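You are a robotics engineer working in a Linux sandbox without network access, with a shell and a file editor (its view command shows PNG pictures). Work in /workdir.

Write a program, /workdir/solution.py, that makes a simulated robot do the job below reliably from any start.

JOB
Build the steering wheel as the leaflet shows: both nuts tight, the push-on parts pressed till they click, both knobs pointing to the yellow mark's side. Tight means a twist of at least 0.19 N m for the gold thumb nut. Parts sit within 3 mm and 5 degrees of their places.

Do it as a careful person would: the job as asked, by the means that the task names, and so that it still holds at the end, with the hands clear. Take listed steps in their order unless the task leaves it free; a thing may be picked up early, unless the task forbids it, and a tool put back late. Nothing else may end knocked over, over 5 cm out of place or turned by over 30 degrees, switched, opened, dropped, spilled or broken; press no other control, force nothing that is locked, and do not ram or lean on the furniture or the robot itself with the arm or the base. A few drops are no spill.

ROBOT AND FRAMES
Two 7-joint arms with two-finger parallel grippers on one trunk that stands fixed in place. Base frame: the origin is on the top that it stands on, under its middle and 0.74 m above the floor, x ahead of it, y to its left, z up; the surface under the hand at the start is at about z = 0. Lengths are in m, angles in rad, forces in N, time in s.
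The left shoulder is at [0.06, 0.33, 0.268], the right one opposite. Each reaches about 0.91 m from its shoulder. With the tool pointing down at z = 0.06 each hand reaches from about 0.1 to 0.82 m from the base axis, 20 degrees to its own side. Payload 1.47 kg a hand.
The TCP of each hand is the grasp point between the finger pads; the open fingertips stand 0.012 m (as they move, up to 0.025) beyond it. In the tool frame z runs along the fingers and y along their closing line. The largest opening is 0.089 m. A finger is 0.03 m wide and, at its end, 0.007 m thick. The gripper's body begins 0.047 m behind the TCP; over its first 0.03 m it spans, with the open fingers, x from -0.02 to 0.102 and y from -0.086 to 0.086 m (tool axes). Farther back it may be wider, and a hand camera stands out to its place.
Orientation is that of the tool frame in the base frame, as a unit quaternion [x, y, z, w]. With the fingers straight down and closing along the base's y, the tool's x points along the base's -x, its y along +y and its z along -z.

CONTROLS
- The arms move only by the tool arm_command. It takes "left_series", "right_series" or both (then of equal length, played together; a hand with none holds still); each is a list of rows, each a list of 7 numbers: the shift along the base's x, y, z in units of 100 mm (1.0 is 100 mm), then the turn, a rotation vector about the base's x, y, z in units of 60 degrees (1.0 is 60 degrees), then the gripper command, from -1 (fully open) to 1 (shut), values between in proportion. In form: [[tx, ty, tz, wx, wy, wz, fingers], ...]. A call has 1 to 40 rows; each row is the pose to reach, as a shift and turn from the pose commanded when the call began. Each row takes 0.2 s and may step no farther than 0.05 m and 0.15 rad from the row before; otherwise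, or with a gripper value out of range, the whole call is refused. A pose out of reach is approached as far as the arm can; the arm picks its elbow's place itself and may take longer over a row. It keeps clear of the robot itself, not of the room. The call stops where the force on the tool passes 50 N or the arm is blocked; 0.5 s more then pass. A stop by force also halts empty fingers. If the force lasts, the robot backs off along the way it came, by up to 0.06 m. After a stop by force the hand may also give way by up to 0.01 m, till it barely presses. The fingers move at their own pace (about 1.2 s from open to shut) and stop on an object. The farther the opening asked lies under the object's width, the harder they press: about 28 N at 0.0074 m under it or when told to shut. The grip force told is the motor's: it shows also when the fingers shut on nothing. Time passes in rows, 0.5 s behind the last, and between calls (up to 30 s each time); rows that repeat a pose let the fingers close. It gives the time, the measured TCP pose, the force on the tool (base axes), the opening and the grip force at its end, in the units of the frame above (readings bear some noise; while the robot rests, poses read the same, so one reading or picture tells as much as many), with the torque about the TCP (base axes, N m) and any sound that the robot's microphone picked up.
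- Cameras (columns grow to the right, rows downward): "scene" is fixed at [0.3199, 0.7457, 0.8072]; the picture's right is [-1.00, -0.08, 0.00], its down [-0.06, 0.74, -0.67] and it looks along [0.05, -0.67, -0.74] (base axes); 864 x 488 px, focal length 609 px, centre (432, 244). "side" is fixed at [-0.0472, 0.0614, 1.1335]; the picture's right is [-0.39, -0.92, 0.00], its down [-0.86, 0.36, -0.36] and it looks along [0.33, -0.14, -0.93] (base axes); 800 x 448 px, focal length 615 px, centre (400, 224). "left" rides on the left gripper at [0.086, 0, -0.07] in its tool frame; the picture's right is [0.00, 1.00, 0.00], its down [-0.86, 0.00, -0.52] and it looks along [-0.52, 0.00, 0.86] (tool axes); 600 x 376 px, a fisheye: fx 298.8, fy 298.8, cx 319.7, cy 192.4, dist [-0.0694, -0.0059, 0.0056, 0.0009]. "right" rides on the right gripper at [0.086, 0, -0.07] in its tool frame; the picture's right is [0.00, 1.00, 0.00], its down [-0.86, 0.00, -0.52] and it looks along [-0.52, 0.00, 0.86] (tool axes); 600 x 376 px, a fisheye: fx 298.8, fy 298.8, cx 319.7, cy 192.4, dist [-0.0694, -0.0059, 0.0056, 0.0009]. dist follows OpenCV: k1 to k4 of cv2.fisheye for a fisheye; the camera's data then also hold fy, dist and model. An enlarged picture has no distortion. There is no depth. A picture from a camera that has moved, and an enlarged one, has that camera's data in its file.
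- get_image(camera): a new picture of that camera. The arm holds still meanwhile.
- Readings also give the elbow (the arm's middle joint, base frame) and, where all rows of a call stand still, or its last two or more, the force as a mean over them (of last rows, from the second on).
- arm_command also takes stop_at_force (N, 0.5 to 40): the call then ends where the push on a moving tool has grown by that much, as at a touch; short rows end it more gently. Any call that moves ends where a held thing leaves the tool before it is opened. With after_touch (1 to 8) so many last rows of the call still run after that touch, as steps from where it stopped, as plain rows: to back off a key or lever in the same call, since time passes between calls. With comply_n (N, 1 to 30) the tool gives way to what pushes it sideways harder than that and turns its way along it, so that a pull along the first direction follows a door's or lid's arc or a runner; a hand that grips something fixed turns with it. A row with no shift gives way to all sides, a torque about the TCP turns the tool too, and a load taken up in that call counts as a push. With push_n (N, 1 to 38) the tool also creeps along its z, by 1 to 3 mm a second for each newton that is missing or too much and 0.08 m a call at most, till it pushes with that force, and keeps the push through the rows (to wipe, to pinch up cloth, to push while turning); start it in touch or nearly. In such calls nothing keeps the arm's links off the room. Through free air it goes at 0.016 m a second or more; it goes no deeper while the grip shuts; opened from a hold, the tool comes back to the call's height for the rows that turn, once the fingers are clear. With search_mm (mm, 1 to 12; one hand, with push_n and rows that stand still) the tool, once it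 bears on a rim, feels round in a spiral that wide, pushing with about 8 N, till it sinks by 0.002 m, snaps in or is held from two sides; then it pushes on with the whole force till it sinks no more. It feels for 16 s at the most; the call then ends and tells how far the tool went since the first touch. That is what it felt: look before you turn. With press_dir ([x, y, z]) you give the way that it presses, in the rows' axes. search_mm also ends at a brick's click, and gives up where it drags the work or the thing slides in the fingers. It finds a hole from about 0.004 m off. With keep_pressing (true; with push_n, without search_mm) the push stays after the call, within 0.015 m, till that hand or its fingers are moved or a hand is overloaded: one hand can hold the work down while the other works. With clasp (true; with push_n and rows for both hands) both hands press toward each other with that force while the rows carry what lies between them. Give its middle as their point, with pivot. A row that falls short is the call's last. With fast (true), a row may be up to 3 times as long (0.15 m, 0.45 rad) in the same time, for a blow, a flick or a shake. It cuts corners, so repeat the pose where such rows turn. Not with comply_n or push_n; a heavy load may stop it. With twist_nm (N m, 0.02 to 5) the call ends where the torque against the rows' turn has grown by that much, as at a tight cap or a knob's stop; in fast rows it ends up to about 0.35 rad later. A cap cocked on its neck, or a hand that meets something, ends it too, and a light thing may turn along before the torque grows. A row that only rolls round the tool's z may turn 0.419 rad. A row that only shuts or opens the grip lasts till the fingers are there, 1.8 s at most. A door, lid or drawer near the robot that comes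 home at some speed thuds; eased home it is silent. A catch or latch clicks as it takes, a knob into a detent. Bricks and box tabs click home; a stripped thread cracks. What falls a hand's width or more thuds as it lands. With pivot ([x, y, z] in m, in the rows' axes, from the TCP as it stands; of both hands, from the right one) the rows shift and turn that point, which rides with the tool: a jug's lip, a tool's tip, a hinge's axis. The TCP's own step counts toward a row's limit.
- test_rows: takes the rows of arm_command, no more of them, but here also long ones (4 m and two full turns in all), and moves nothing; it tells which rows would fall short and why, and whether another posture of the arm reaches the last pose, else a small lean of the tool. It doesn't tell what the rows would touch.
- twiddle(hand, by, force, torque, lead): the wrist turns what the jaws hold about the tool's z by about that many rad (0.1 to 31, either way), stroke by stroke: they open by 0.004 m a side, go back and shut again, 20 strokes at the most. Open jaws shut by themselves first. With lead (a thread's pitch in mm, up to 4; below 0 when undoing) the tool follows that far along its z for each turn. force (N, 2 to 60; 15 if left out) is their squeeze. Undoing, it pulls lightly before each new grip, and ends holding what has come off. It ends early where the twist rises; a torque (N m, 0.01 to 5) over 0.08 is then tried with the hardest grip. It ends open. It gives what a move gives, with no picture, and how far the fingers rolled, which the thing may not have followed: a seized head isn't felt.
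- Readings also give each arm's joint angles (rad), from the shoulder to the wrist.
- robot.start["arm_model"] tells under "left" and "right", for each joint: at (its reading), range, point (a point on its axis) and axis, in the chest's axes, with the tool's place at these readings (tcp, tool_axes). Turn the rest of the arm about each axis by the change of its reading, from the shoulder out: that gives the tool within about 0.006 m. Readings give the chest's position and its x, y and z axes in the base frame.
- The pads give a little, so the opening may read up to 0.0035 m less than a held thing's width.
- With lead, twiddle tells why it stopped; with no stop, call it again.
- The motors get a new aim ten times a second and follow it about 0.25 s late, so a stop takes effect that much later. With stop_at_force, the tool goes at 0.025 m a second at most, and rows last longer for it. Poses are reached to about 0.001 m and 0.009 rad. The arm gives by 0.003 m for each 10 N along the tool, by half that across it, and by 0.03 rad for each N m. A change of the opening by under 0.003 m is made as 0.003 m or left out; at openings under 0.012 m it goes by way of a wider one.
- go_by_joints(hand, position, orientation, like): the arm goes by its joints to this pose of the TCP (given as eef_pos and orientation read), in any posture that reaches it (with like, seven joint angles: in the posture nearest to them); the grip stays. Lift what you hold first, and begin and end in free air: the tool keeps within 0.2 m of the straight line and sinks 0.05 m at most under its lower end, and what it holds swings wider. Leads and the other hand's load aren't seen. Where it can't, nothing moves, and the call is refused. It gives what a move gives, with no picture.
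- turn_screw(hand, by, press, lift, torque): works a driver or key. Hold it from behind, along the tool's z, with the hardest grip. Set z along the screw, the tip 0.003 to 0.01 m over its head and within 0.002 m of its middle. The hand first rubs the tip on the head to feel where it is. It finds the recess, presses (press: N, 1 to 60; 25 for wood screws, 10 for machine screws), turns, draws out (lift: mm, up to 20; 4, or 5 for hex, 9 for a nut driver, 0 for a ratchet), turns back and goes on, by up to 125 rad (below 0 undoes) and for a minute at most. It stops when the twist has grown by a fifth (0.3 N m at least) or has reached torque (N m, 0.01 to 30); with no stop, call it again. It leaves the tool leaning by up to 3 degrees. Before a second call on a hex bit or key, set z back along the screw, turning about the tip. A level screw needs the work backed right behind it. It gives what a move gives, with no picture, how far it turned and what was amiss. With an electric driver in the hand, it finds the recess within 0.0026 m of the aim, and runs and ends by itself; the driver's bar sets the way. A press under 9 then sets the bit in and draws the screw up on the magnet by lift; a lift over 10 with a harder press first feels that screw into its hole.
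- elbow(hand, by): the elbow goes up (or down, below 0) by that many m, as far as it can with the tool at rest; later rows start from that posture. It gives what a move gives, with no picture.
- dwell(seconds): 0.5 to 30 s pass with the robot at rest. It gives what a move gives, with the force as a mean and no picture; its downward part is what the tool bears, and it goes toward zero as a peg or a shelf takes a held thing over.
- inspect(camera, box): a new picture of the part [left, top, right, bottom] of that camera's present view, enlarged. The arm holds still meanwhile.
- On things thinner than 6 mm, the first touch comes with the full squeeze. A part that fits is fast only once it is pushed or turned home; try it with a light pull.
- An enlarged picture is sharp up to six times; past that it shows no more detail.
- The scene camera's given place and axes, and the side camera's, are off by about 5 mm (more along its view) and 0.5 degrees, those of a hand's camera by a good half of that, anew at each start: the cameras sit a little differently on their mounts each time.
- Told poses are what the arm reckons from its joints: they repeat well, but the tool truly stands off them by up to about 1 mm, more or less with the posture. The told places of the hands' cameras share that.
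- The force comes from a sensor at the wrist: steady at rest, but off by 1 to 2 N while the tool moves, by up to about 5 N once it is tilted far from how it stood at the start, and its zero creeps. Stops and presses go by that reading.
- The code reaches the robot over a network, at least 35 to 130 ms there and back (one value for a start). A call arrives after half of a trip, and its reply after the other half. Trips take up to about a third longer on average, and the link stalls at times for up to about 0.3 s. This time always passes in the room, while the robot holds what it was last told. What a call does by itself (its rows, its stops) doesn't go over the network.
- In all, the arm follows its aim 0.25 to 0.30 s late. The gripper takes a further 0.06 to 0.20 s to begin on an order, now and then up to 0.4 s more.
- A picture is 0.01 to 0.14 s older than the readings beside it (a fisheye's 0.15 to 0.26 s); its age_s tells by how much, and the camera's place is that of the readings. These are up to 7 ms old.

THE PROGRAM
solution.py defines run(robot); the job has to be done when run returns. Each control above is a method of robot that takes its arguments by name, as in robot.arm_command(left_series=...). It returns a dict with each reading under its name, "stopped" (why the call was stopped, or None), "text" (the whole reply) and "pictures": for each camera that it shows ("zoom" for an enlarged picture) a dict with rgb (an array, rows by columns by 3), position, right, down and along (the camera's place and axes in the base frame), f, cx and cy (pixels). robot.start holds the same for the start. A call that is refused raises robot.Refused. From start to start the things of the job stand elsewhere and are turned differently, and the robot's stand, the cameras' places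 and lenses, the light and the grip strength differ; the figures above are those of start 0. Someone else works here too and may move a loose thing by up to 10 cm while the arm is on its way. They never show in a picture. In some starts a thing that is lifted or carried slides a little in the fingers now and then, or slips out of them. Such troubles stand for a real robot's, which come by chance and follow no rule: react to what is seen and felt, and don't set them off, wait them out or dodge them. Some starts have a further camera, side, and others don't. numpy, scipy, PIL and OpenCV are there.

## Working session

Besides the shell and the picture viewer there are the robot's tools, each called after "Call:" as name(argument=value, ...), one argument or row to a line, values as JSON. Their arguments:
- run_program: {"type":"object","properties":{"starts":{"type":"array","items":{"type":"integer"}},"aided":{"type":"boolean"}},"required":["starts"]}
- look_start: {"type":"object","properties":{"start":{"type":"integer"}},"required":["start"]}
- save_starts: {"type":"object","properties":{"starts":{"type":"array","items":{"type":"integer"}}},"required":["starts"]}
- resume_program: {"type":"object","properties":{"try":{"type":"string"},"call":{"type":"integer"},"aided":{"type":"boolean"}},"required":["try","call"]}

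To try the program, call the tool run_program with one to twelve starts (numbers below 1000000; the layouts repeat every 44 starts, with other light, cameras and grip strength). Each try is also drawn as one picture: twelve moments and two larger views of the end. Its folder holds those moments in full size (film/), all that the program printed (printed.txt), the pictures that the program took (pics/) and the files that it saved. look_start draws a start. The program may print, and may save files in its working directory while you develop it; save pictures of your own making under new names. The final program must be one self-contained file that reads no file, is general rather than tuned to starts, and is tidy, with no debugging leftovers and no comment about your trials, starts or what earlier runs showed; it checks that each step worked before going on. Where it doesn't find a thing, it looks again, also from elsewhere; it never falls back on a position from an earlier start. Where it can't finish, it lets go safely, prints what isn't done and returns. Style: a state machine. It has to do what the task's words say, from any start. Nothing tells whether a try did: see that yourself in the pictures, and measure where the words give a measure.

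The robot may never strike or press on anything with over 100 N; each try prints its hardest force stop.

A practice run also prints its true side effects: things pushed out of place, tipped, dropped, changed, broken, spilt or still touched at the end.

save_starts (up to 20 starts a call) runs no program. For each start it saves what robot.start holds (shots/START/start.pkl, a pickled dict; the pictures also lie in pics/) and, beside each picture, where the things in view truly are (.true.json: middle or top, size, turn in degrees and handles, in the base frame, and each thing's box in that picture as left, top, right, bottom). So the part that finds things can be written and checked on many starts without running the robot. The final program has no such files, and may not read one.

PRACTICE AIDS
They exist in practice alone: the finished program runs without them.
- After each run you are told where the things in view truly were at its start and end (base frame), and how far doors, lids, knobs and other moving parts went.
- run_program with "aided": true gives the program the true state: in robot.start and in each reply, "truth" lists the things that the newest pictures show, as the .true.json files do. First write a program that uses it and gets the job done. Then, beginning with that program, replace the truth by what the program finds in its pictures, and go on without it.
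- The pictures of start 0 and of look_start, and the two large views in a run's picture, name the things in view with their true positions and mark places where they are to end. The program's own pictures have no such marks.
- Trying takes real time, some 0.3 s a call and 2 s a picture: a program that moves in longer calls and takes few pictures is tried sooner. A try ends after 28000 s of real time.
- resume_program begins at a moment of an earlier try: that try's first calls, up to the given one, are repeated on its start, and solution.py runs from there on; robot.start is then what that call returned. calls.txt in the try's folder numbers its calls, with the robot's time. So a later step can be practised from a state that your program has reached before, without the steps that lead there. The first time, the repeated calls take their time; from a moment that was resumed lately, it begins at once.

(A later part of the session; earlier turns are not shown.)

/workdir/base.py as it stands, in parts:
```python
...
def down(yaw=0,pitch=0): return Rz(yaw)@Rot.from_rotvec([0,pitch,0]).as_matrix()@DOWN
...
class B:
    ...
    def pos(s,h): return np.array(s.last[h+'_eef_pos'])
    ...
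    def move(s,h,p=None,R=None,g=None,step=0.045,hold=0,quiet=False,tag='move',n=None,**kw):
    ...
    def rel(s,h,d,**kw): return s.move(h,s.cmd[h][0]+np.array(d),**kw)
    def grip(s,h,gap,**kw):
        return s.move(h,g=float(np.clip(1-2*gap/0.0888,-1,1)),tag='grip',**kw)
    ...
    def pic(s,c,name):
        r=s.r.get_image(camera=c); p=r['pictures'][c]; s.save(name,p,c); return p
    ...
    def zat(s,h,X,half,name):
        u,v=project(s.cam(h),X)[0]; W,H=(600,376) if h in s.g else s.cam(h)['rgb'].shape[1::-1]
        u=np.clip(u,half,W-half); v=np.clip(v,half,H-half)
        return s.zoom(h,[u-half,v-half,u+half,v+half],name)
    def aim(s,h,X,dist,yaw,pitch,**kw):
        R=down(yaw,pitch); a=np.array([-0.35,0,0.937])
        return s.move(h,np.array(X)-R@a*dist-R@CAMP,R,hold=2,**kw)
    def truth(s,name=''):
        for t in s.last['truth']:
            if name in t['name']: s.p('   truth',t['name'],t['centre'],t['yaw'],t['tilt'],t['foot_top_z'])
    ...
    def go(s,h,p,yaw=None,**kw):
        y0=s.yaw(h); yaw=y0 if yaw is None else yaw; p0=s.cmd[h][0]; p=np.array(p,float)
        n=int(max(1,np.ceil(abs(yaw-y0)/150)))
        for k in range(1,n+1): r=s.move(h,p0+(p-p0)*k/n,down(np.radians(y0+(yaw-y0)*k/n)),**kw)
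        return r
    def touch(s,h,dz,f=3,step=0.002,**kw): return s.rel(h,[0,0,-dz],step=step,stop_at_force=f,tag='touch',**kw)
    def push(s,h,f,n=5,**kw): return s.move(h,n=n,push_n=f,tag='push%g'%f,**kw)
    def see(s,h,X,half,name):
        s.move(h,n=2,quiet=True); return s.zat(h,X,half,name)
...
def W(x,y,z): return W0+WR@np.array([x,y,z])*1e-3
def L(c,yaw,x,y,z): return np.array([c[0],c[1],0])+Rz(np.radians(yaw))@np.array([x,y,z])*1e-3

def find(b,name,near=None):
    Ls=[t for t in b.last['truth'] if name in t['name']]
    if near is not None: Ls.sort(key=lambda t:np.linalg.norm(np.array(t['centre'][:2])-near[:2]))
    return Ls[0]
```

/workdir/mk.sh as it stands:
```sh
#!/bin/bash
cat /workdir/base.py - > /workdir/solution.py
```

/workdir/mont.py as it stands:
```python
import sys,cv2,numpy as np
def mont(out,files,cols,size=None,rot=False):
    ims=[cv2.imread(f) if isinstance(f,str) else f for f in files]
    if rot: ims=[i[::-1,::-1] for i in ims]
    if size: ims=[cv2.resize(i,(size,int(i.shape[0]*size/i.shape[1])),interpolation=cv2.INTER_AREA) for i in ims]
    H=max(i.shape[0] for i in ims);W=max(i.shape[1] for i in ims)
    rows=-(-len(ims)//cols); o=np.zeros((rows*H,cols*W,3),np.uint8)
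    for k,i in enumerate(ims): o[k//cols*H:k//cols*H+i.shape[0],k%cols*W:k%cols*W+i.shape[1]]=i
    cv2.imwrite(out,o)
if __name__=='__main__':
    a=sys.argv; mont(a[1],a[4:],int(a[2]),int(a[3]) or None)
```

```bash
cd /workdir && d=$(ls -d runs/* | tail -1); cut -c1-230 $d/log.txt; python3 mont.py v/a.png 4 400 $d/[ab]?.png; tail -1 $d/calls.txt
```

```text
grip t=48.0 l [0.3832, -0.0704, 0.0771] [ -0.   -0.  -90.4] e [0. 0. 0.] F [-0.1, 0.1, 0.1] M [-0.01, -0.04, 0.0] gap 0.0251 0.1 q7 1.784
move t=49.0 l [0.3829, -0.0696, 0.1572] [ -0.   -0.1 -90.4] e [-0.3  0.8  0.1] F [-0.4, -0.3, -0.2] M [0.03, -0.06, 0.0] gap 0.0251 0.0 q7 1.84
move t=53.0 l [0.4012, -0.0565, 0.1587] [  0.1  -0.1 134.8] e [-0.4  0.2  0.1] F [0.3, -0.3, 0.3] M [0.05, 0.04, 0.01] gap 0.0251 0.1 q7 -0.3
move t=57.0 l [0.4195, -0.0429, 0.16] [ 0.1 -0.2  0.2] e [-0.5  0.1  0. ] F [-0.3, -0.2, 0.0] M [0.04, -0.04, 0.01] gap 0.0251 0.1 q7 -2.499
grip t=58.5 l [0.4196, -0.043, 0.16] [ 0.  -0.2  0.1] e [-0.4  0.   0. ] F [-0.2, -0.2, 0.0] M [0.03, -0.04, 0.01] gap 0.0705 0.1 q7 -2.501
   truth green circuit board [0.379, -0.071, 0.056] -90.0 0 [0.05, 0.062]
move t=60.6 l [0.4819, -0.0427, 0.1001] [ 0.   0.1 -0.1] e [-0.1  0.3  0.1] F [0.0, -0.3, 0.5] M [0.04, -0.02, 0.01] gap 0.0705 0.0 q7 -2.688
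move t=62.9 l [0.4821, -0.0423, 0.0396] [0. 0. 0.] e [ 0.1  0.7 -0.4] F [-0.3, -0.1, 0.1] M [0.02, -0.05, 0.01] gap 0.0705 0.1 q7 -2.742
touch t=65.3 l [0.4816, -0.043, 0.0219] [0. 0. 0.] e [-0.4  0.  -0.1] F [-0.2, 0.2, 0.2] M [-0.02, -0.04, 0.01] gap 0.0705 0.1 q7 -2.752
grip t=67.3 l [0.4817, -0.0431, 0.0222] [-0.1  0.   0. ] e [-0.3 -0.1  0.2] F [-0.5, 0.4, 0.4] M [-0.02, -0.07, 0.01] gap 0.0559 27.1 q7 -2.752
move t=69.4 l [0.482, -0.0428, 0.0417] [-0.1  0.   0. ] e [ 0.   0.2 -0.3] F [-0.3, 0.3, 0.0] M [-0.05, -0.06, 0.0] gap 0.0559 26.8 q7 -2.733
move t=70.6 l [0.4819, -0.0427, 0.1622] [0. 0. 0.] e [-0.1  0.3  0.2] F [-0.6, -0.2, -0.2] M [0.05, -0.1, 0.0] gap 0.0559 27.7 q7 -2.635
   truth shift light bar [0.482, -0.043, 0.145] 89.0 90 [0.14, 0.151]
move t=72.2 l [0.4428, 0.1179, 0.1565] [ 0.1  0.  -0.2] e [  42.8 -182.1    6.5] F [-0.3, 0.3, -0.3] M [-0.02, -0.04, 0.01] gap 0.0108 1.1 q7 -2.621 heard: thud stopped in row 4 (left hand): the held thing left the tool; the comma
move t=74.6 l [0.401, 0.2992, 0.0401] [ 0.2  0.  -0.2] e [ 1.  -0.8  0.1] F [-0.2, 0.1, 0.0] M [0.0, -0.04, 0.01] gap 0.0 22.0 q7 -3.0
touch t=77.2 l [0.4009, 0.299, 0.0244] [ 0.2  0.  -0.2] e [ 0.9 -1.   4.4] F [-0.2, -0.3, 0.7] M [0.04, -0.05, 0.01] gap 0.0 22.0 q7 -3.068 stopped in row 10 (left hand): the force on the tool changed by as much as was asked; the 
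grip t=79.2 l [0.4005, 0.2988, 0.0246] [ 0.2  0.  -0.2] e [-0.4 -0.2  0.2] F [-0.1, -0.1, -0.1] M [0.01, -0.03, 0.01] gap 0.0699 0.0 q7 -3.067
move t=80.2 l [0.3997, 0.299, 0.0747] [ 0.2 -0.1 -0.2] e [-1.2  0.   0.3] F [0.0, 0.2, -0.1] M [-0.04, -0.01, 0.01] gap 0.0699 0.0 q7 -3.014
move t=81.2 l [0.3996, 0.3001, 0.1497] [-0.3  0.   0.3] e [-0.4  0.1 -0.3] F [-0.1, 0.1, 0.2] M [-0.01, -0.01, 0.01] gap 0.0699 0.0 q7 -2.995
move t=83.8 l [0.3875, 0.3008, 0.0899] [ -0.2 -28.5   0.1] e [-0.5  0.8  0.4] F [0.0, 0.2, 0.1] M [-0.02, 0.0, 0.0] gap 0.0699 0.0 q7 -2.628
move t=85.7 l [0.3996, 0.301, 0.1505] [-0.3 -0.1  0. ] e [-0.4  1.   0.5] F [0.0, 0.2, 0.3] M [-0.01, -0.02, 0.01] gap 0.0699 0.1 q7 -2.918
move t=87.9 l [0.4291, 0.3004, 0.0847] [-0.3  0.   0. ] e [-0.9  0.4 -0.2] F [0.1, -0.4, 0.1] M [0.06, 0.01, 0.01] gap 0.0699 0.1 q7 -3.025
move t=91.0 l [0.3999, 0.3001, 0.1504] [-0.3 -0.4 90.3] e [-0.1  0.1  0.4] F [-0.3, -0.1, 0.0] M [0.02, -0.06, 0.01] gap 0.0699 0.0 q7 -1.396
move t=93.4 l [0.3998, 0.3058, 0.0902] [ 13.3 -13.7  89.6] e [-0.2  0.8 -0. ] F [-0.4, 0.0, 0.2] M [-0.01, -0.05, -0.01] gap 0.0699 0.0 q7 -1.007
move t=96.5 l [0.3988, 0.3008, 0.15] [  -0.4    0.5 -179.7] e [-1.2  0.8  0. ] F [-0.3, -0.3, -0.1] M [0.05, -0.06, 0.01] gap 0.0699 0.0 q7 0.115
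move t=98.3 l [0.411, 0.3012, 0.0893] [ -44.6    0.5 -174.2] e [-1.   1.2 -0.2] F [-0.2, -0.3, 0.2] M [0.05, -0.04, -0.01] gap 0.0699 0.0 q7 0.04
move t=99.9 l [0.3986, 0.3009, 0.1498] [  -0.     0.7 -179.7] e [-1.4  0.9 -0.2] F [-0.1, -0.1, -0.5] M [0.03, -0.03, 0.01] gap 0.0699 0.0 q7 0.117
move t=101.5 l [0.3469, 0.301, 0.0725] [  26.9    0.5 -177.6] e [-0.8  1.   0. ] F [-0.5, 0.1, 0.0] M [0.0, -0.07, 0.01] gap 0.0699 0.1 q7 0.218
move t=102.8 l [0.3988, 0.3014, 0.1504] [  0.    0.2 180. ] e [-1.2  1.4  0.4] F [-0.1, 0.0, 0.1] M [0.01, -0.03, 0.01] gap 0.0699 0.0 q7 0.105
move t=105.8 l [0.399, 0.3008, 0.1498] [-0.1 -0.5 90.2] e [-1.   0.8 -0.2] F [-0.1, -0.1, 0.4] M [0.02, -0.02, 0.02] gap 0.0699 0.1 q7 -1.375
move t=108.8 l [0.3993, 0.3008, 0.1499] [-0.1 -0.1  0. ] e [-0.7  0.8 -0.1] F [-0.1, 0.1, -0.2] M [-0.01, -0.02, 0.01] gap 0.0699 0.0 q7 -2.847
   truth shift light bar [0.474, 0.014, 0.006] 55.0 90 [0.0, 0.011]
73 108.8 s arm_command
```

View /workdir/v/a.png

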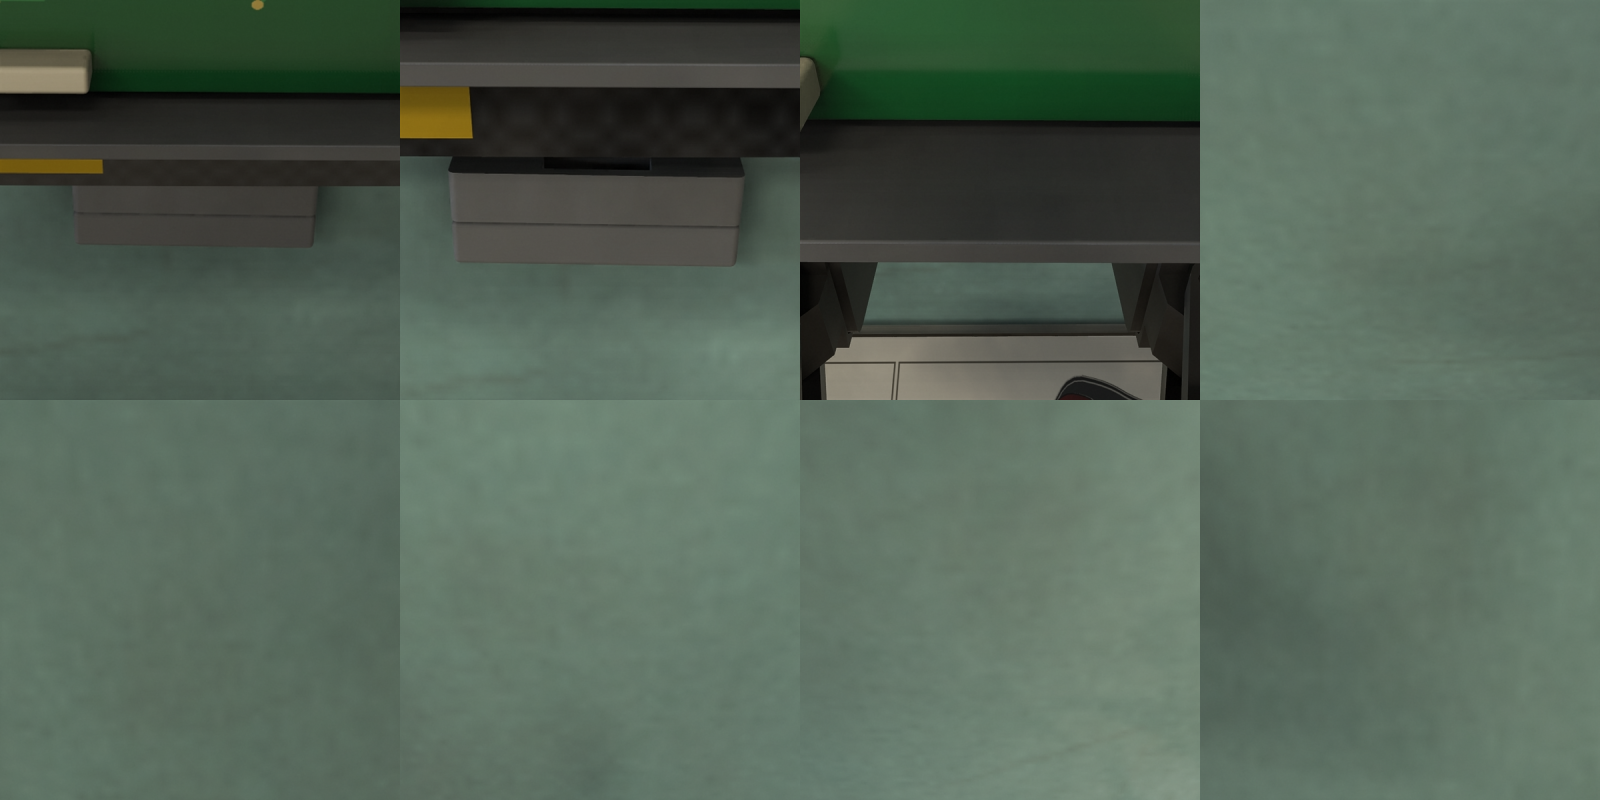

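```bash
cd /workdir && ./mk.sh <<'E'
def run(robot):
    b=B(robot); h='left'
    c=np.array([0.474,0.014,0]); y=55-90
    b.go(h,c+[0,0,0.10],y); b.see(h,c,60,'a1')
    b.go(h,c+[0,0,0.04],y,step=0.02); b.touch(h,0.018); b.grip(h,0.0)
    b.rel(h,[0,0,0.02],step=0.01); b.rel(h,[0,0,0.06]); b.see(h,c,160,'a2'); b.truth('bar')
    b.go(h,[0.47,0.15,0.10],0);b.go(h,[0.4,0.3,0.06],0); b.go(h,[0.4,0.3,0.03],0); b.touch(h,0.02); b.grip(h,0.07); b.rel(h,[0,0,0.05])
    for k,(yaw,pitch) in enumerate([(0,-0.5),(0,0),(90,-0.3),(180,-0.5),(180,0.3)]):
        b.go(h,[0.4,0.3,0.15],yaw); b.aim(h,[0.4,0.3,0.005],0.16,np.radians(yaw),pitch); b.zat(h,[0.4,0.3,0.005],70,f'b{k}')
    b.go(h,[0.4,0.3,0.15],180); b.go(h,[0.4,0.3,0.15],0); b.truth('bar')
E
```

```text
(no output)
```

Call:
resume_program(
  try="012_start0",
  call=73,
  aided=true,
)

```text
start 0: the program ran to its end; ended at 153 s after 34 calls; force stops 0; side effects: none; picture: runs/013_start0/film.png
truly, at the start (base frame, m): green circuit board middle [0.413, 0.314, 0.006], turned 72.0 degrees; aluminium face plate middle [0.402, -0.335, 0.008], turned -35.0 degrees; dash display middle [0.185, 0.231, 0.01], turned 9.0 degrees; shift light bar middle [0.482, -0.043, 0.006], turned 89.0 degrees; gold thumb nut middle [0.298, 0.093, 0.008], turned 76.0 degrees; gold thumb nut middle [0.24, -0.334, 0.008], turned 11.0 degrees; orange knob middle [0.209, -0.484, 0.009], turned -69.0 degrees; purple knob middle [0.215, 0.16, 0.009], turned -30.0 degrees; red button cap middle [0.164, -0.377, 0.007], turned 44.0 degrees; yellow button cap middle [0.375, -0.485, 0.007], turned 113.0 degrees; green button cap middle [0.271, -0.13, 0.007], turned 101.0 degrees; blue button cap middle [0.232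, -0.116, 0.007], turned -101.0 degrees; red hand grip middle [0.57, 0.22, 0.01], turned 123.0 degrees; red hand grip middle [0.593, -0.371, 0.01], turned 0.0 degrees; carbon wheel plate middle [0.381, -0.07, 0.044], turned -90.0 degrees; leaflet middle [0.652, -0.074, 0.133], turned -89.0 degrees
truly, at the end (base frame, m): green circuit board middle [0.378, -0.071, 0.056], turned -90.0 degrees; aluminium face plate middle [0.402, -0.335, 0.008], turned -35.0 degrees; dash display middle [0.185, 0.231, 0.01], turned 9.0 degrees; shift light bar middle [0.357, 0.482, 0.006], turned 89.0 degrees; gold thumb nut middle [0.298, 0.093, 0.008], turned 76.0 degrees; gold thumb nut middle [0.24, -0.334, 0.008], turned 11.0 degrees; orange knob middle [0.209, -0.484, 0.009], turned -69.0 degrees; purple knob middle [0.215, 0.16, 0.009], turned -30.0 degrees; red button cap middle [0.164, -0.377, 0.007], turned 44.0 degrees; yellow button cap middle [0.375, -0.485, 0.007], turned 113.0 degrees; green button cap middle [0.271, -0.13, 0.007], turned 101.0 degrees; blue button cap middle [0.232, -0.116, 0.007], turned -101.0 degrees; red hand grip middle [0.57, 0.22, 0.01], turned 123.0 degrees; red hand grip middle [0.593, -0.371, 0.01], turned 0.0 degrees; carbon wheel plate middle [0.381, -0.07, 0.044], turned -90.0 degrees
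```

```bash
cd /workdir && d=$(ls -d runs/* | tail -1); grep -E "truth|stopped|heard|grip" $d/log.txt | cut -c1-230; python3 mont.py v/a.png 4 400 $d/[ab]?.png; tail -1 $d/calls.txt
```

```text
touch t=113.2 l [0.4729, 0.0123, 0.0421] [  0.1   0.  -34.9] e [-1.1 -1.7 20.1] F [-0.3, -0.7, 3.1] M [0.03, 0.03, 0.01] gap 0.0732 1.2 q7 -2.484 stopped in row 3 (left hand): the force on the tool changed by as much as was asked;
grip t=115.2 l [0.4734, 0.0138, 0.0413] [  0.1  -0.2 -34.6] e [ 0.5  1.5 -0.8] F [-0.1, -0.4, 0.1] M [0.06, -0.03, 0.01] gap 0.0 21.9 q7 -2.478
   truth shift light bar [0.357, 0.482, 0.006] 89.0 90 [0.0, 0.011]
touch t=124.0 l [0.401, 0.3013, 0.0242] [ 0.1 -0.1  0.2] e [ 1.   1.3 14.2] F [-0.1, 0.0, 0.4] M [0.02, -0.02, 0.01] gap 0.0 23.0 q7 -2.365 stopped in row 5 (left hand): the force on the tool changed by as much as was asked; the c
grip t=125.8 l [0.4004, 0.3021, 0.0246] [ 0.2 -0.1  0.2] e [-0.6  0.8  0.4] F [-0.3, 0.1, 0.0] M [-0.01, -0.05, 0.0] gap 0.0697 0.1 q7 -2.367
   truth shift light bar [0.357, 0.482, 0.006] 89.0 90 [0.0, 0.011]
107 152.8 s arm_command
```

View /workdir/v/a.png

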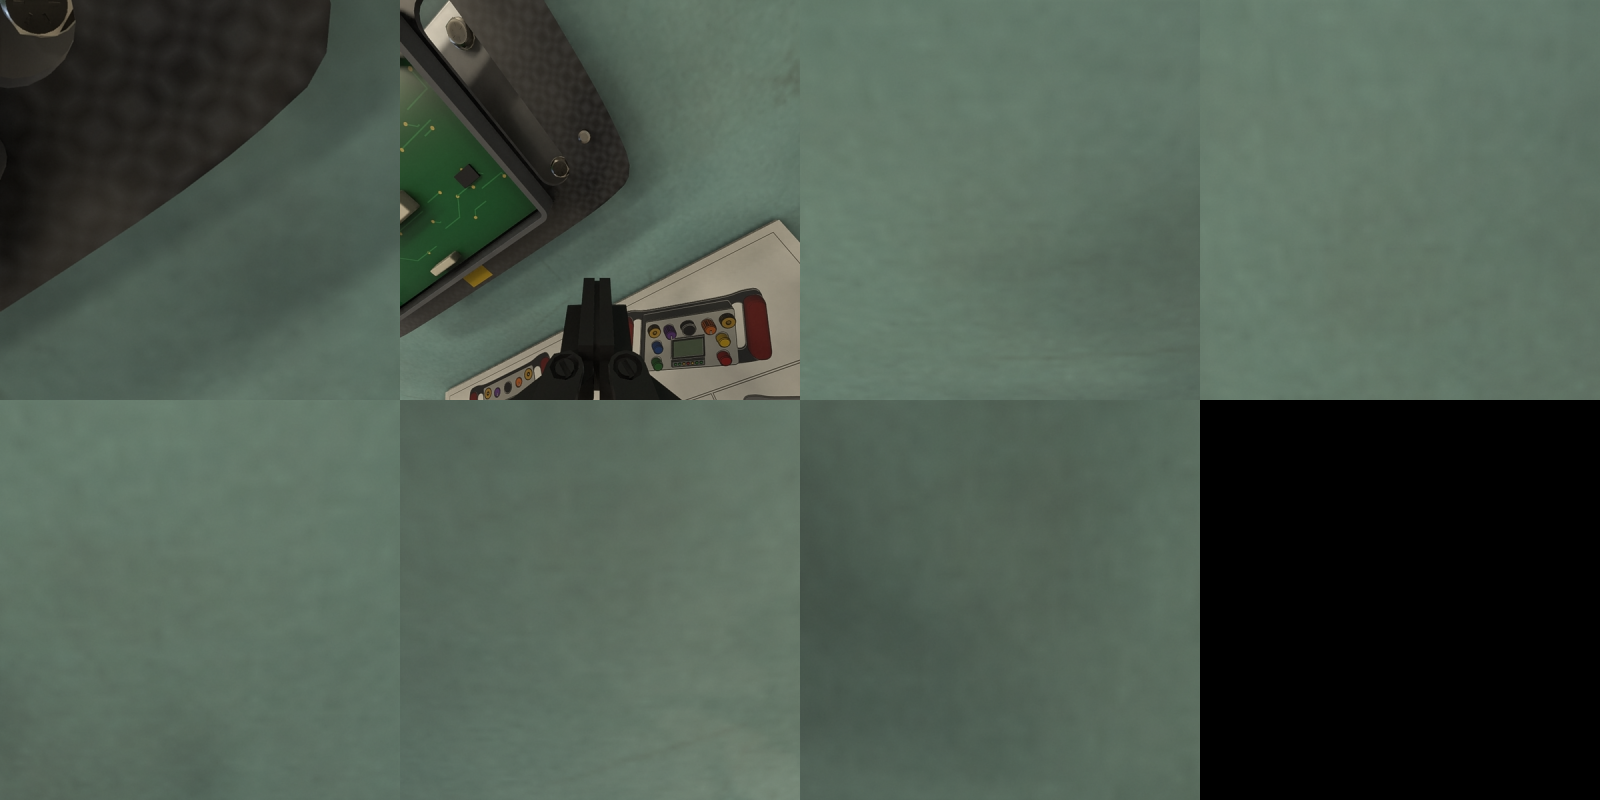

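```bash
cd /workdir && ./mk.sh <<'E'
def tip(yaw,pitch,P,reach=0.0215):
    R=down(np.radians(yaw),np.radians(pitch)); return np.array(P)-R[:,2]*reach,R
def run(robot):
    b=B(robot); h='left'
    b.go(h,[0.36,0.45,0.2],0); b.see(h,[0.36,0.48,0],180,'a0'); t=find(b,'bar'); b.truth('bar'); c=np.array(t['centre'])
    for k,(yaw,pitch) in enumerate([(0,-0.5),(0,0),(90,-0.3),(180,-0.5),(180,0.3)]):
        b.go(h,c+[0,0,0.15],yaw); b.aim(h,c,0.16,np.radians(yaw),pitch); b.zat(h,c,70,f'b{k}')
    b.go(h,c+[0,0,0.15],180); b.go(h,c+[0,0,0.15],0); b.truth('bar')
E
```

```text
(no output)
```

Call:
resume_program(
  try="013_start0",
  call=107,
  aided=true,
)

```text
start 0: the program ran to its end; ended at 181 s after 21 calls; force stops 0; side effects: none; picture: runs/014_start0/film.png
truly, at the start (base frame, m): green circuit board middle [0.413, 0.314, 0.006], turned 72.0 degrees; aluminium face plate middle [0.402, -0.335, 0.008], turned -35.0 degrees; dash display middle [0.185, 0.231, 0.01], turned 9.0 degrees; shift light bar middle [0.482, -0.043, 0.006], turned 89.0 degrees; gold thumb nut middle [0.298, 0.093, 0.008], turned 76.0 degrees; gold thumb nut middle [0.24, -0.334, 0.008], turned 11.0 degrees; orange knob middle [0.209, -0.484, 0.009], turned -69.0 degrees; purple knob middle [0.215, 0.16, 0.009], turned -30.0 degrees; red button cap middle [0.164, -0.377, 0.007], turned 44.0 degrees; yellow button cap middle [0.375, -0.485, 0.007], turned 113.0 degrees; green button cap middle [0.271, -0.13, 0.007], turned 101.0 degrees; blue button cap middle [0.232, -0.116, 0.007], turned -101.0 degrees; red hand grip middle [0.57, 0.22, 0.01], turned 123.0 degrees; red hand grip middle [0.593, -0.371, 0.01], turned 0.0 degrees; carbon wheel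 plate middle [0.381, -0.07, 0.044], turned -90.0 degrees; leaflet middle [0.652, -0.074, 0.133], turned -89.0 degrees
truly, at the end (base frame, m): green circuit board middle [0.378, -0.071, 0.056], turned -90.0 degrees; aluminium face plate middle [0.402, -0.335, 0.008], turned -35.0 degrees; dash display middle [0.185, 0.231, 0.01], turned 9.0 degrees; shift light bar middle [0.357, 0.482, 0.006], turned 89.0 degrees; gold thumb nut middle [0.298, 0.093, 0.008], turned 76.0 degrees; gold thumb nut middle [0.24, -0.334, 0.008], turned 11.0 degrees; orange knob middle [0.209, -0.484, 0.009], turned -69.0 degrees; purple knob middle [0.215, 0.16, 0.009], turned -30.0 degrees; red button cap middle [0.164, -0.377, 0.007], turned 44.0 degrees; yellow button cap middle [0.375, -0.485, 0.007], turned 113.0 degrees; green button cap middle [0.271, -0.13, 0.007], turned 101.0 degrees; blue button cap middle [0.232, -0.116, 0.007], turned -101.0 degrees; red hand grip middle [0.57, 0.22, 0.01], turned 123.0 degrees; red hand grip middle [0.593, -0.371, 0.01], turned 0.0 degrees; carbon wheel plate middle [0.381, -0.07, 0.044], turned -90.0 degrees
```

```bash
cd /workdir && d=$(ls -d runs/* | tail -1); grep -E "truth|stopped|heard|grip" $d/log.txt | cut -c1-230; python3 mont.py v/a.png 3 500 $d/[ab]?.png; tail -1 $d/calls.txt
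```

```text
   truth shift light bar [0.357, 0.482, 0.006] 89.0 90 [0.0, 0.011]
   truth shift light bar [0.357, 0.482, 0.006] 89.0 90 [0.0, 0.011]
128 180.5 s arm_command
```

View /workdir/v/a.png

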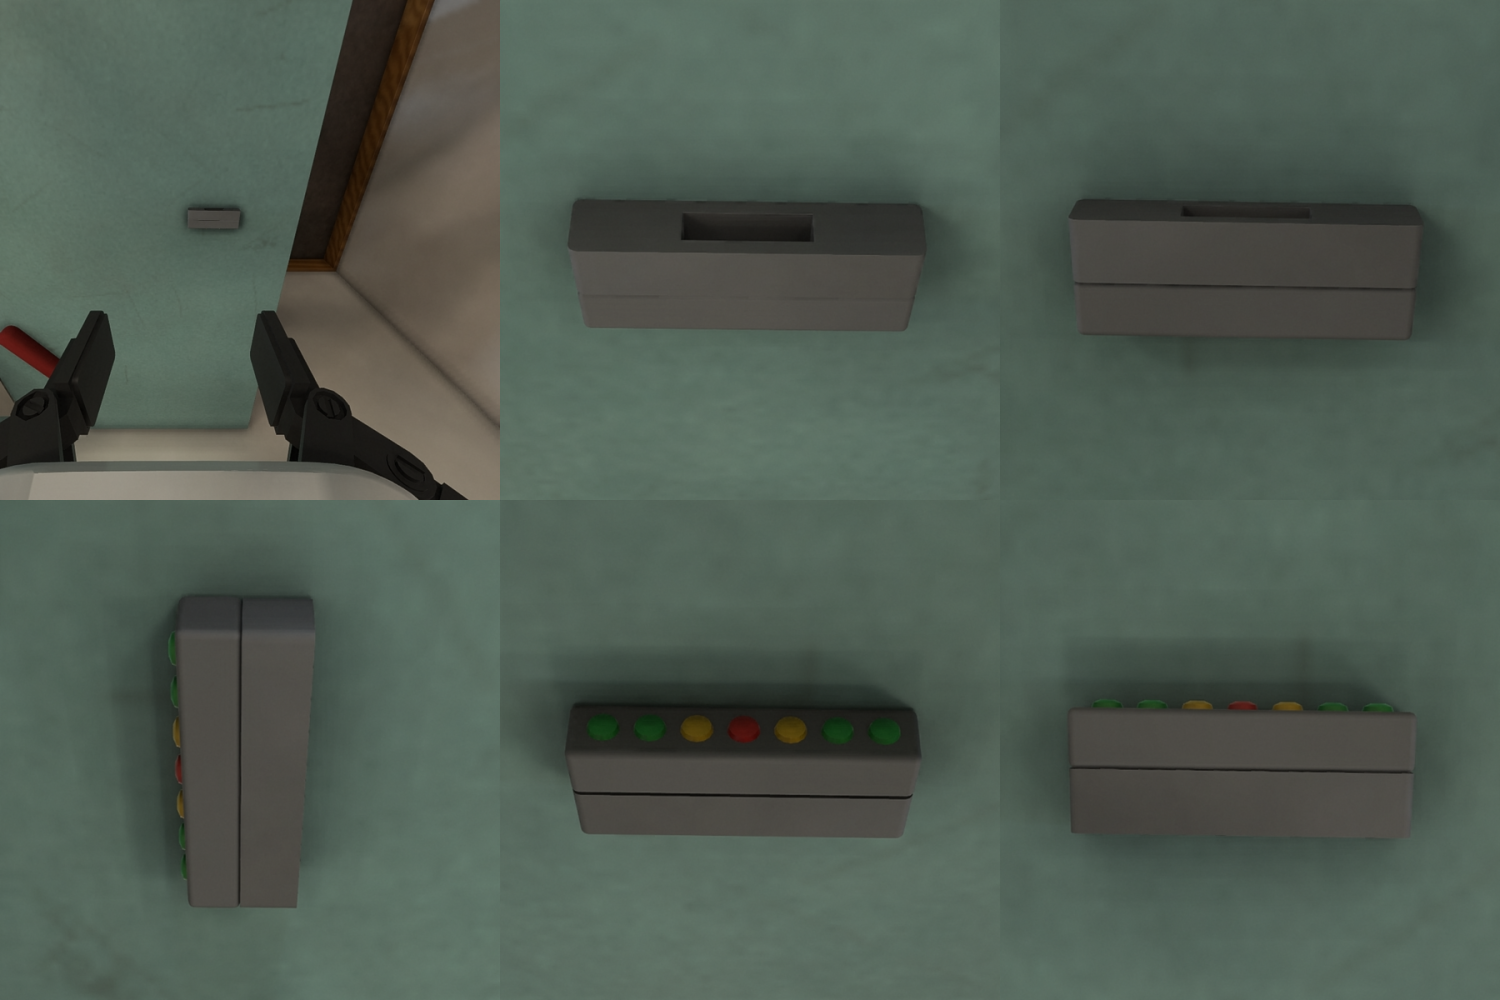

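```bash
cd /workdir && cat >> base.py <<'E'
def tip(yaw,pitch,P,reach=0.0215):
    R=down(np.radians(yaw),np.radians(pitch)); return np.array(P)-R[:,2]*reach,R
E
./mk.sh <<'E'
def run(robot):
    b=B(robot); h='left'
    c=np.array([0.357,0.482,0])
    b.go(h,c+[0,0,0.12],179); b.move(h,*tip(179,-30,c+[0.004,0,0.04])); b.move(h,*tip(179,-30,c+[0.004,0,0.0105]),step=0.004,stop_at_force=3)
    b.grip(h,0); b.see(h,c,120,'a0'); b.rel(h,[0,0,0.02],step=0.01); b.truth('bar')
    c=np.array([0.42,0.3,0])
    b.move(h,*tip(179,0,c+[0,0,0.04])); b.move(h,*tip(179,60,c+[0,0,0.04])); b.see(h,c+[0,0,.04],150,'a1'); b.pic('scene','a2'); b.truth('bar')
    b.touch(h,0.035); b.pic('scene','a3'); b.grip(h,0.07); b.rel(h,[0,0,0.06]); b.move(h,*tip(179,0,c+[0,0,0.1])); b.go(h,c+[0,0,0.1],0)
    b.see(h,c,100,'a4'); b.truth('bar'); t=find(b,'bar'); c=np.array(t['centre'])*[1,1,0]; y=(t['yaw']+180)%180-90
    b.go(h,c+[0,0,0.0215+0.0135],y,step=0.02); b.grip(h,0); b.rel(h,[0,0,0.02],step=0.01); b.rel(h,[0,0,0.07]); b.see(h,b.pos(h)-[0,0,.025],100,'a5'); b.truth('bar')
    b.go(h,W(0,44,35+75),0); b.go(h,W(0,44,35+64),0); b.see(h,b.pos(h)-[0,0,.035],100,'a6'); b.truth('bar')
    b.touch(h,0.015); b.see(h,b.pos(h)-[0,0,.035],100,'a7'); b.truth('bar')
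E
```

```text
(no output)
```

Call:
resume_program(
  try="014_start0",
  call=128,
  aided=true,
)

```text
start 0: the program ran to its end; ended at 229 s after 34 calls; force stops 0; side effects: sw lights is still touched; picture: runs/015_start0/film.png
truly, at the start (base frame, m): green circuit board middle [0.413, 0.314, 0.006], turned 72.0 degrees; aluminium face plate middle [0.402, -0.335, 0.008], turned -35.0 degrees; dash display middle [0.185, 0.231, 0.01], turned 9.0 degrees; shift light bar middle [0.482, -0.043, 0.006], turned 89.0 degrees; gold thumb nut middle [0.298, 0.093, 0.008], turned 76.0 degrees; gold thumb nut middle [0.24, -0.334, 0.008], turned 11.0 degrees; orange knob middle [0.209, -0.484, 0.009], turned -69.0 degrees; purple knob middle [0.215, 0.16, 0.009], turned -30.0 degrees; red button cap middle [0.164, -0.377, 0.007], turned 44.0 degrees; yellow button cap middle [0.375, -0.485, 0.007], turned 113.0 degrees; green button cap middle [0.271, -0.13, 0.007], turned 101.0 degrees; blue button cap middle [0.232, -0.116, 0.007], turned -101.0 degrees; red hand grip middle [0.57, 0.22, 0.01], turned 123.0 degrees; red hand grip middle [0.593, -0.371, 0.01], turned 0.0 degrees; carbon wheel plate middle [0.381, -0.07, 0.044], turned -90.0 degrees; leaflet middle [0.652, -0.074, 0.133], turned -89.0 degrees
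truly, at the end (base frame, m): green circuit board middle [0.378, -0.071, 0.056], turned -90.0 degrees; aluminium face plate middle [0.402, -0.335, 0.008], turned -35.0 degrees; dash display middle [0.185, 0.231, 0.01], turned 9.0 degrees; shift light bar middle [0.424, -0.07, 0.07], turned 90.0 degrees; gold thumb nut middle [0.298, 0.093, 0.008], turned 76.0 degrees; gold thumb nut middle [0.24, -0.334, 0.008], turned 11.0 degrees; orange knob middle [0.209, -0.484, 0.009], turned -69.0 degrees; purple knob middle [0.215, 0.16, 0.009], turned -30.0 degrees; red button cap middle [0.164, -0.377, 0.007], turned 44.0 degrees; yellow button cap middle [0.375, -0.485, 0.007], turned 113.0 degrees; green button cap middle [0.271, -0.13, 0.007], turned 101.0 degrees; blue button cap middle [0.232, -0.116, 0.007], turned -101.0 degrees; red hand grip middle [0.57, 0.22, 0.01], turned 123.0 degrees; red hand grip middle [0.593, -0.371, 0.01], turned 0.0 degrees; carbon wheel plate middle [0.381, -0.07, 0.044], turned -90.0 degrees; leaflet middle [0.652, -0.074, 0.133], turned -89.0 degrees
```

```bash
cd /workdir && d=$(ls -d runs/* | tail -1); cat $d/log.txt | cut -c1-230; python3 mont.py v/a.png 4 400 $d/[ab]?.png; tail -1 $d/calls.txt
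```

```text
move t=184.9 l [0.3569, 0.4823, 0.1204] [  0.2   0.  179.2] e [-0.1  0.3  0.4] F [-0.1, 0.1, 0.0] M [0.0, -0.02, 0.01] gap 0.0697 0.1 q7 -0.798
move t=186.3 l [0.3727, 0.482, 0.0595] [ 46.4  -0.5 173.1] e [1.  0.2 0.9] F [0.0, 0.0, 0.3] M [0.0, -0.03, 0.01] gap 0.0697 0.0 q7 0.056
move t=188.5 l [0.3716, 0.4814, 0.0296] [ 46.5  -0.5 172.9] e [-0.1 -0.4  0.5] F [-0.2, -0.2, 0.2] M [0.05, -0.04, -0.02] gap 0.0697 0.1 q7 0.11
grip t=190.5 l [0.3717, 0.4814, 0.0298] [ 46.5  -0.5 172.9] e [-0.  -0.4  0.7] F [-0.2, 0.0, 0.6] M [0.02, -0.06, 0.0] gap 0.0559 27.3 q7 0.11
move t=192.8 l [0.3718, 0.4816, 0.0495] [ 46.4  -0.5 173. ] e [ 0.1 -0.2  0.4] F [0.1, 0.1, -0.2] M [0.01, 0.01, 0.02] gap 0.0559 27.7 q7 0.079
   truth shift light bar [0.357, 0.482, 0.025] 89.0 90 [0.02, 0.031]
move t=194.4 l [0.4199, 0.3, 0.0616] [  0.5   0.2 179.2] e [-0.1  0.   0.1] F [0.0, 0.1, 0.1] M [0.0, 0.0, 0.0] gap 0.0559 27.2 q7 0.255
move t=197.8 l [0.4011, 0.3003, 0.0519] [-89.3   0.5 155.5] e [-0.3 -0.   1.1] F [0.0, -0.5, 0.0] M [0.07, 0.02, 0.07] gap 0.0559 27.3 q7 2.717
   truth shift light bar [0.426, 0.3, 0.037] 89.0 0 [0.027, 0.047]
touch t=202.8 l [0.4018, 0.3001, 0.0246] [-89.3   0.5 155.5] e [ 0.4 -0.2  8.8] F [0.2, -0.8, 0.6] M [0.09, 0.0, 0.08] gap 0.0559 27.0 q7 2.889 stopped in row 16 (left hand): the force on the tool changed by as much as was asked; 
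grip t=204.1 l [0.4018, 0.3002, 0.0246] [-89.6   1.3 155.6] e [0.  0.1 0. ] F [0.0, -0.5, 0.1] M [0.07, 0.01, 0.06] gap 0.0699 0.1 q7 2.897
move t=205.6 l [0.4016, 0.3004, 0.0851] [-89.4   0.9 155.6] e [-0.2  0.3  0.5] F [0.0, -0.4, 0.3] M [0.07, 0.03, 0.06] gap 0.0699 0.0 q7 2.527
move t=208.4 l [0.4194, 0.2996, 0.1217] [ -0.2   0.2 179.2] e [-0.6 -0.4  0.2] F [-0.1, -0.1, 0.3] M [0.03, -0.01, 0.01] gap 0.0699 0.1 q7 0.257
move t=211.4 l [0.4196, 0.3, 0.1107] [ 0.   0.1 89.5] e [-0.4  0.  -0.1] F [0.3, -0.2, 0.1] M [0.04, 0.04, 0.0] gap 0.0699 0.0 q7 -1.21
move t=214.5 l [0.4193, 0.3003, 0.0998] [0.1 0.2 0.1] e [-0.7  0.3 -0.2] F [-0.4, 0.1, 0.2] M [-0.01, -0.06, 0.01] gap 0.0699 0.1 q7 -2.555
   truth shift light bar [0.426, 0.3, 0.01] 89.0 0 [0.0, 0.02]
move t=217.0 l [0.4249, 0.3003, 0.0347] [ 0.1  0.2 -0.8] e [-1.1  0.3 -0.3] F [-0.8, 0.1, 0.5] M [0.01, -0.1, 0.02] gap 0.0699 0.1 q7 -2.545
grip t=218.9 l [0.4254, 0.3003, 0.0349] [ 0.1  0.2 -0.8] e [-0.6  0.3 -0.1] F [-0.3, 0.0, 0.7] M [0.01, -0.05, 0.01] gap 0.0559 27.4 q7 -2.545
move t=220.1 l [0.4253, 0.3, 0.0553] [ 0.1  0.2 -0.8] e [-0.7  0.   0.3] F [-0.2, 0.2, -0.3] M [-0.01, -0.03, 0.0] gap 0.0559 26.9 q7 -2.583
move t=221.2 l [0.4257, 0.3002, 0.1253] [ 0.1  0.2 -0.7] e [-0.3  0.2  0.3] F [-0.3, 0.3, -0.2] M [-0.01, -0.05, 0.02] gap 0.0559 27.9 q7 -2.595
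   truth shift light bar [0.426, 0.3, 0.1] 89.0 0 [0.09, 0.11]
move t=224.7 l [0.4239, -0.0702, 0.1094] [0.3 0.  0.3] e [ 0.6 -0.1 -0.6] F [-0.2, 0.1, -0.1] M [-0.01, -0.03, 0.02] gap 0.0559 27.1 q7 -1.817
move t=225.5 l [0.4228, -0.07, 0.0989] [0.2 0.  0.1] e [-0.5  0.1 -0.1] F [0.0, -0.4, 0.2] M [0.08, 0.0, 0.01] gap 0.0559 26.9 q7 -1.798
   truth shift light bar [0.424, -0.07, 0.074] 90.0 0 [0.064, 0.084]
touch t=228.2 l [0.4235, -0.0701, 0.0943] [0.2 0.1 0.2] e [ 0.2 -0.  10.3] F [0.0, 0.0, 0.7] M [0.03, 0.01, 0.01] gap 0.0559 27.1 q7 -1.792 stopped in row 5 (left hand): the force on the tool changed by as much as was asked; the c
   truth shift light bar [0.424, -0.07, 0.07] 90.0 0 [0.06, 0.08]
162 229.3 s inspect
```

View /workdir/v/a.png

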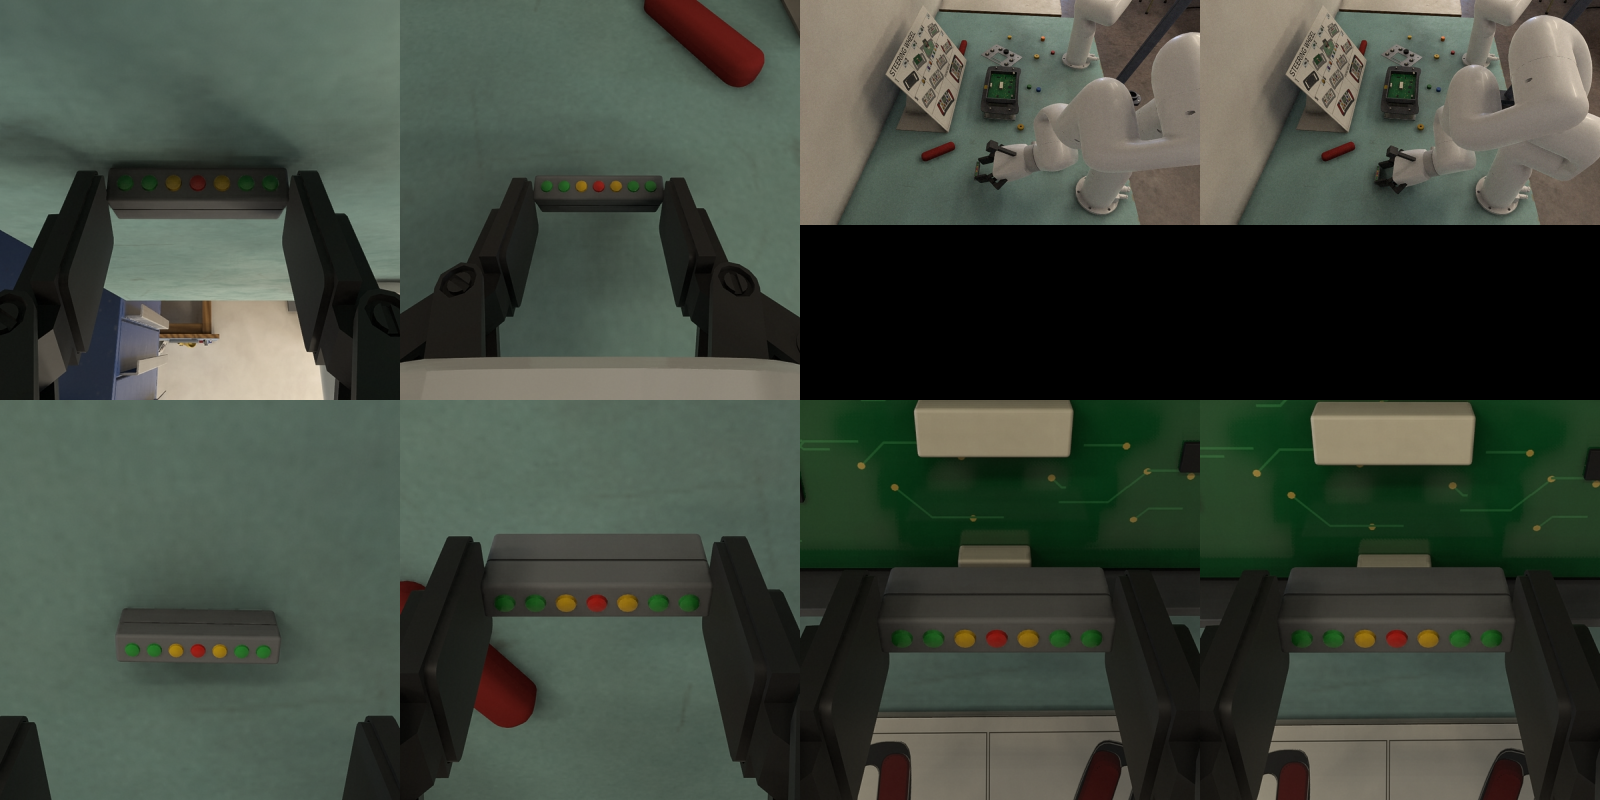

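```bash
cd /workdir && cat >> base.py <<'E'
def fetch(b,h,name,loc,z,open_,yawf,near=None):
    """aided pick with retry; z = fingertip height"""
    reach={0.03:0.0243,0.04:0.0245,0.07:0.0215,0.045:0.0243}[open_]
    for k in range(3):
        b.pic('side','_'); b.move(h,n=1,quiet=True)
        t=find(b,name,near); c=t['centre']; y=t['yaw']; yaw=yawf(y); b.grip(h,open_,quiet=True)
        b.go(h,L(c,y,*loc,130),yaw,quiet=True); b.go(h,L(c,y,*loc,z+reach*1e3+15),yaw,quiet=True); b.touch(h,0.015,step=0.004); b.grip(h,0)
        b.rel(h,[0,0,0.02],step=0.01,quiet=True); b.rel(h,[0,0,0.085],quiet=True)
        if b.last[h+'_finger_gap']>0.008: return yaw-y,z+reach*1e3
E
./mk.sh <<'E'
def run(robot):
    b=B(robot); h='left'
    b.push(h,10,search_mm=3); b.see(h,b.pos(h)-[0,0,.035],100,'a0'); b.truth('bar')
    for f in(15,20,30):
        b.push(h,f); b.see(h,b.pos(h)-[0,0,.035],100,'a1'); b.truth('bar')
    b.grip(h,0.07); b.rel(h,[0,0,0.06]); b.see(h,W(0,44,60),100,'a2'); b.truth('bar')
    d,z=fetch(b,h,'display',(0,0),13,0.07,lambda y:y+90)
    b.go(h,W(0,12,z+80),0); b.go(h,W(0,12,z+65),0); b.see(h,b.pos(h)-[0,0,.035],130,'a3'); b.truth('disp')
    b.touch(h,0.015); b.see(h,b.pos(h)-[0,0,.035],130,'a4'); b.truth('disp')
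    b.push(h,10,search_mm=3); b.see(h,b.pos(h)-[0,0,.035],130,'a5'); b.truth('disp')
    for f in(15,20,30):
        b.push(h,f); b.see(h,b.pos(h)-[0,0,.035],130,'a6'); b.truth('disp')
    b.grip(h,0.07); b.rel(h,[0,0,0.06]); b.see(h,W(0,12,60),150,'a7'); b.truth('disp')
E
```

```text
(no output)
```

Call:
resume_program(
  try="015_start0",
  call=161,
  aided=true,
)

```text
start 0: the program crashed; ended at 278 s after 43 calls; force stops 0; side effects: none; picture: runs/016_start0/film.png
truly, at the start (base frame, m): green circuit board middle [0.413, 0.314, 0.006], turned 72.0 degrees; aluminium face plate middle [0.402, -0.335, 0.008], turned -35.0 degrees; dash display middle [0.185, 0.231, 0.01], turned 9.0 degrees; shift light bar middle [0.482, -0.043, 0.006], turned 89.0 degrees; gold thumb nut middle [0.298, 0.093, 0.008], turned 76.0 degrees; gold thumb nut middle [0.24, -0.334, 0.008], turned 11.0 degrees; orange knob middle [0.209, -0.484, 0.009], turned -69.0 degrees; purple knob middle [0.215, 0.16, 0.009], turned -30.0 degrees; red button cap middle [0.164, -0.377, 0.007], turned 44.0 degrees; yellow button cap middle [0.375, -0.485, 0.007], turned 113.0 degrees; green button cap middle [0.271, -0.13, 0.007], turned 101.0 degrees; blue button cap middle [0.232, -0.116, 0.007], turned -101.0 degrees; red hand grip middle [0.57, 0.22, 0.01], turned 123.0 degrees; red hand grip middle [0.593, -0.371, 0.01], turned 0.0 degrees; carbon wheel plate middle [0.381, -0.07, 0.044], turned -90.0 degrees; leaflet middle [0.652, -0.074, 0.133], turned -89.0 degrees
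truly, at the end (base frame, m): green circuit board middle [0.377, -0.07, 0.056], turned -90.0 degrees; aluminium face plate middle [0.402, -0.335, 0.008], turned -35.0 degrees; dash display middle [0.185, 0.231, 0.01], turned 9.0 degrees; shift light bar middle [0.421, -0.071, 0.063], turned 90.0 degrees; gold thumb nut middle [0.298, 0.093, 0.008], turned 76.0 degrees; gold thumb nut middle [0.24, -0.334, 0.008], turned 11.0 degrees; orange knob middle [0.209, -0.484, 0.009], turned -69.0 degrees; purple knob middle [0.215, 0.16, 0.009], turned -30.0 degrees; red button cap middle [0.164, -0.377, 0.007], turned 44.0 degrees; yellow button cap middle [0.375, -0.485, 0.007], turned 113.0 degrees; green button cap middle [0.271, -0.13, 0.007], turned 101.0 degrees; blue button cap middle [0.232, -0.116, 0.007], turned -101.0 degrees; red hand grip middle [0.57, 0.22, 0.01], turned 123.0 degrees; red hand grip middle [0.593, -0.371, 0.01], turned 0.0 degrees; carbon wheel plate middle [0.382, -0.07, 0.044], turned -90.0 degrees
Traceback (most recent call last):
  File "solution.py", line 111, in run
    d,z=fetch(b,h,'display',(0,0),13,0.07,lambda y:y+90)
    ^^^
TypeError: cannot unpack non-iterable NoneType object
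```

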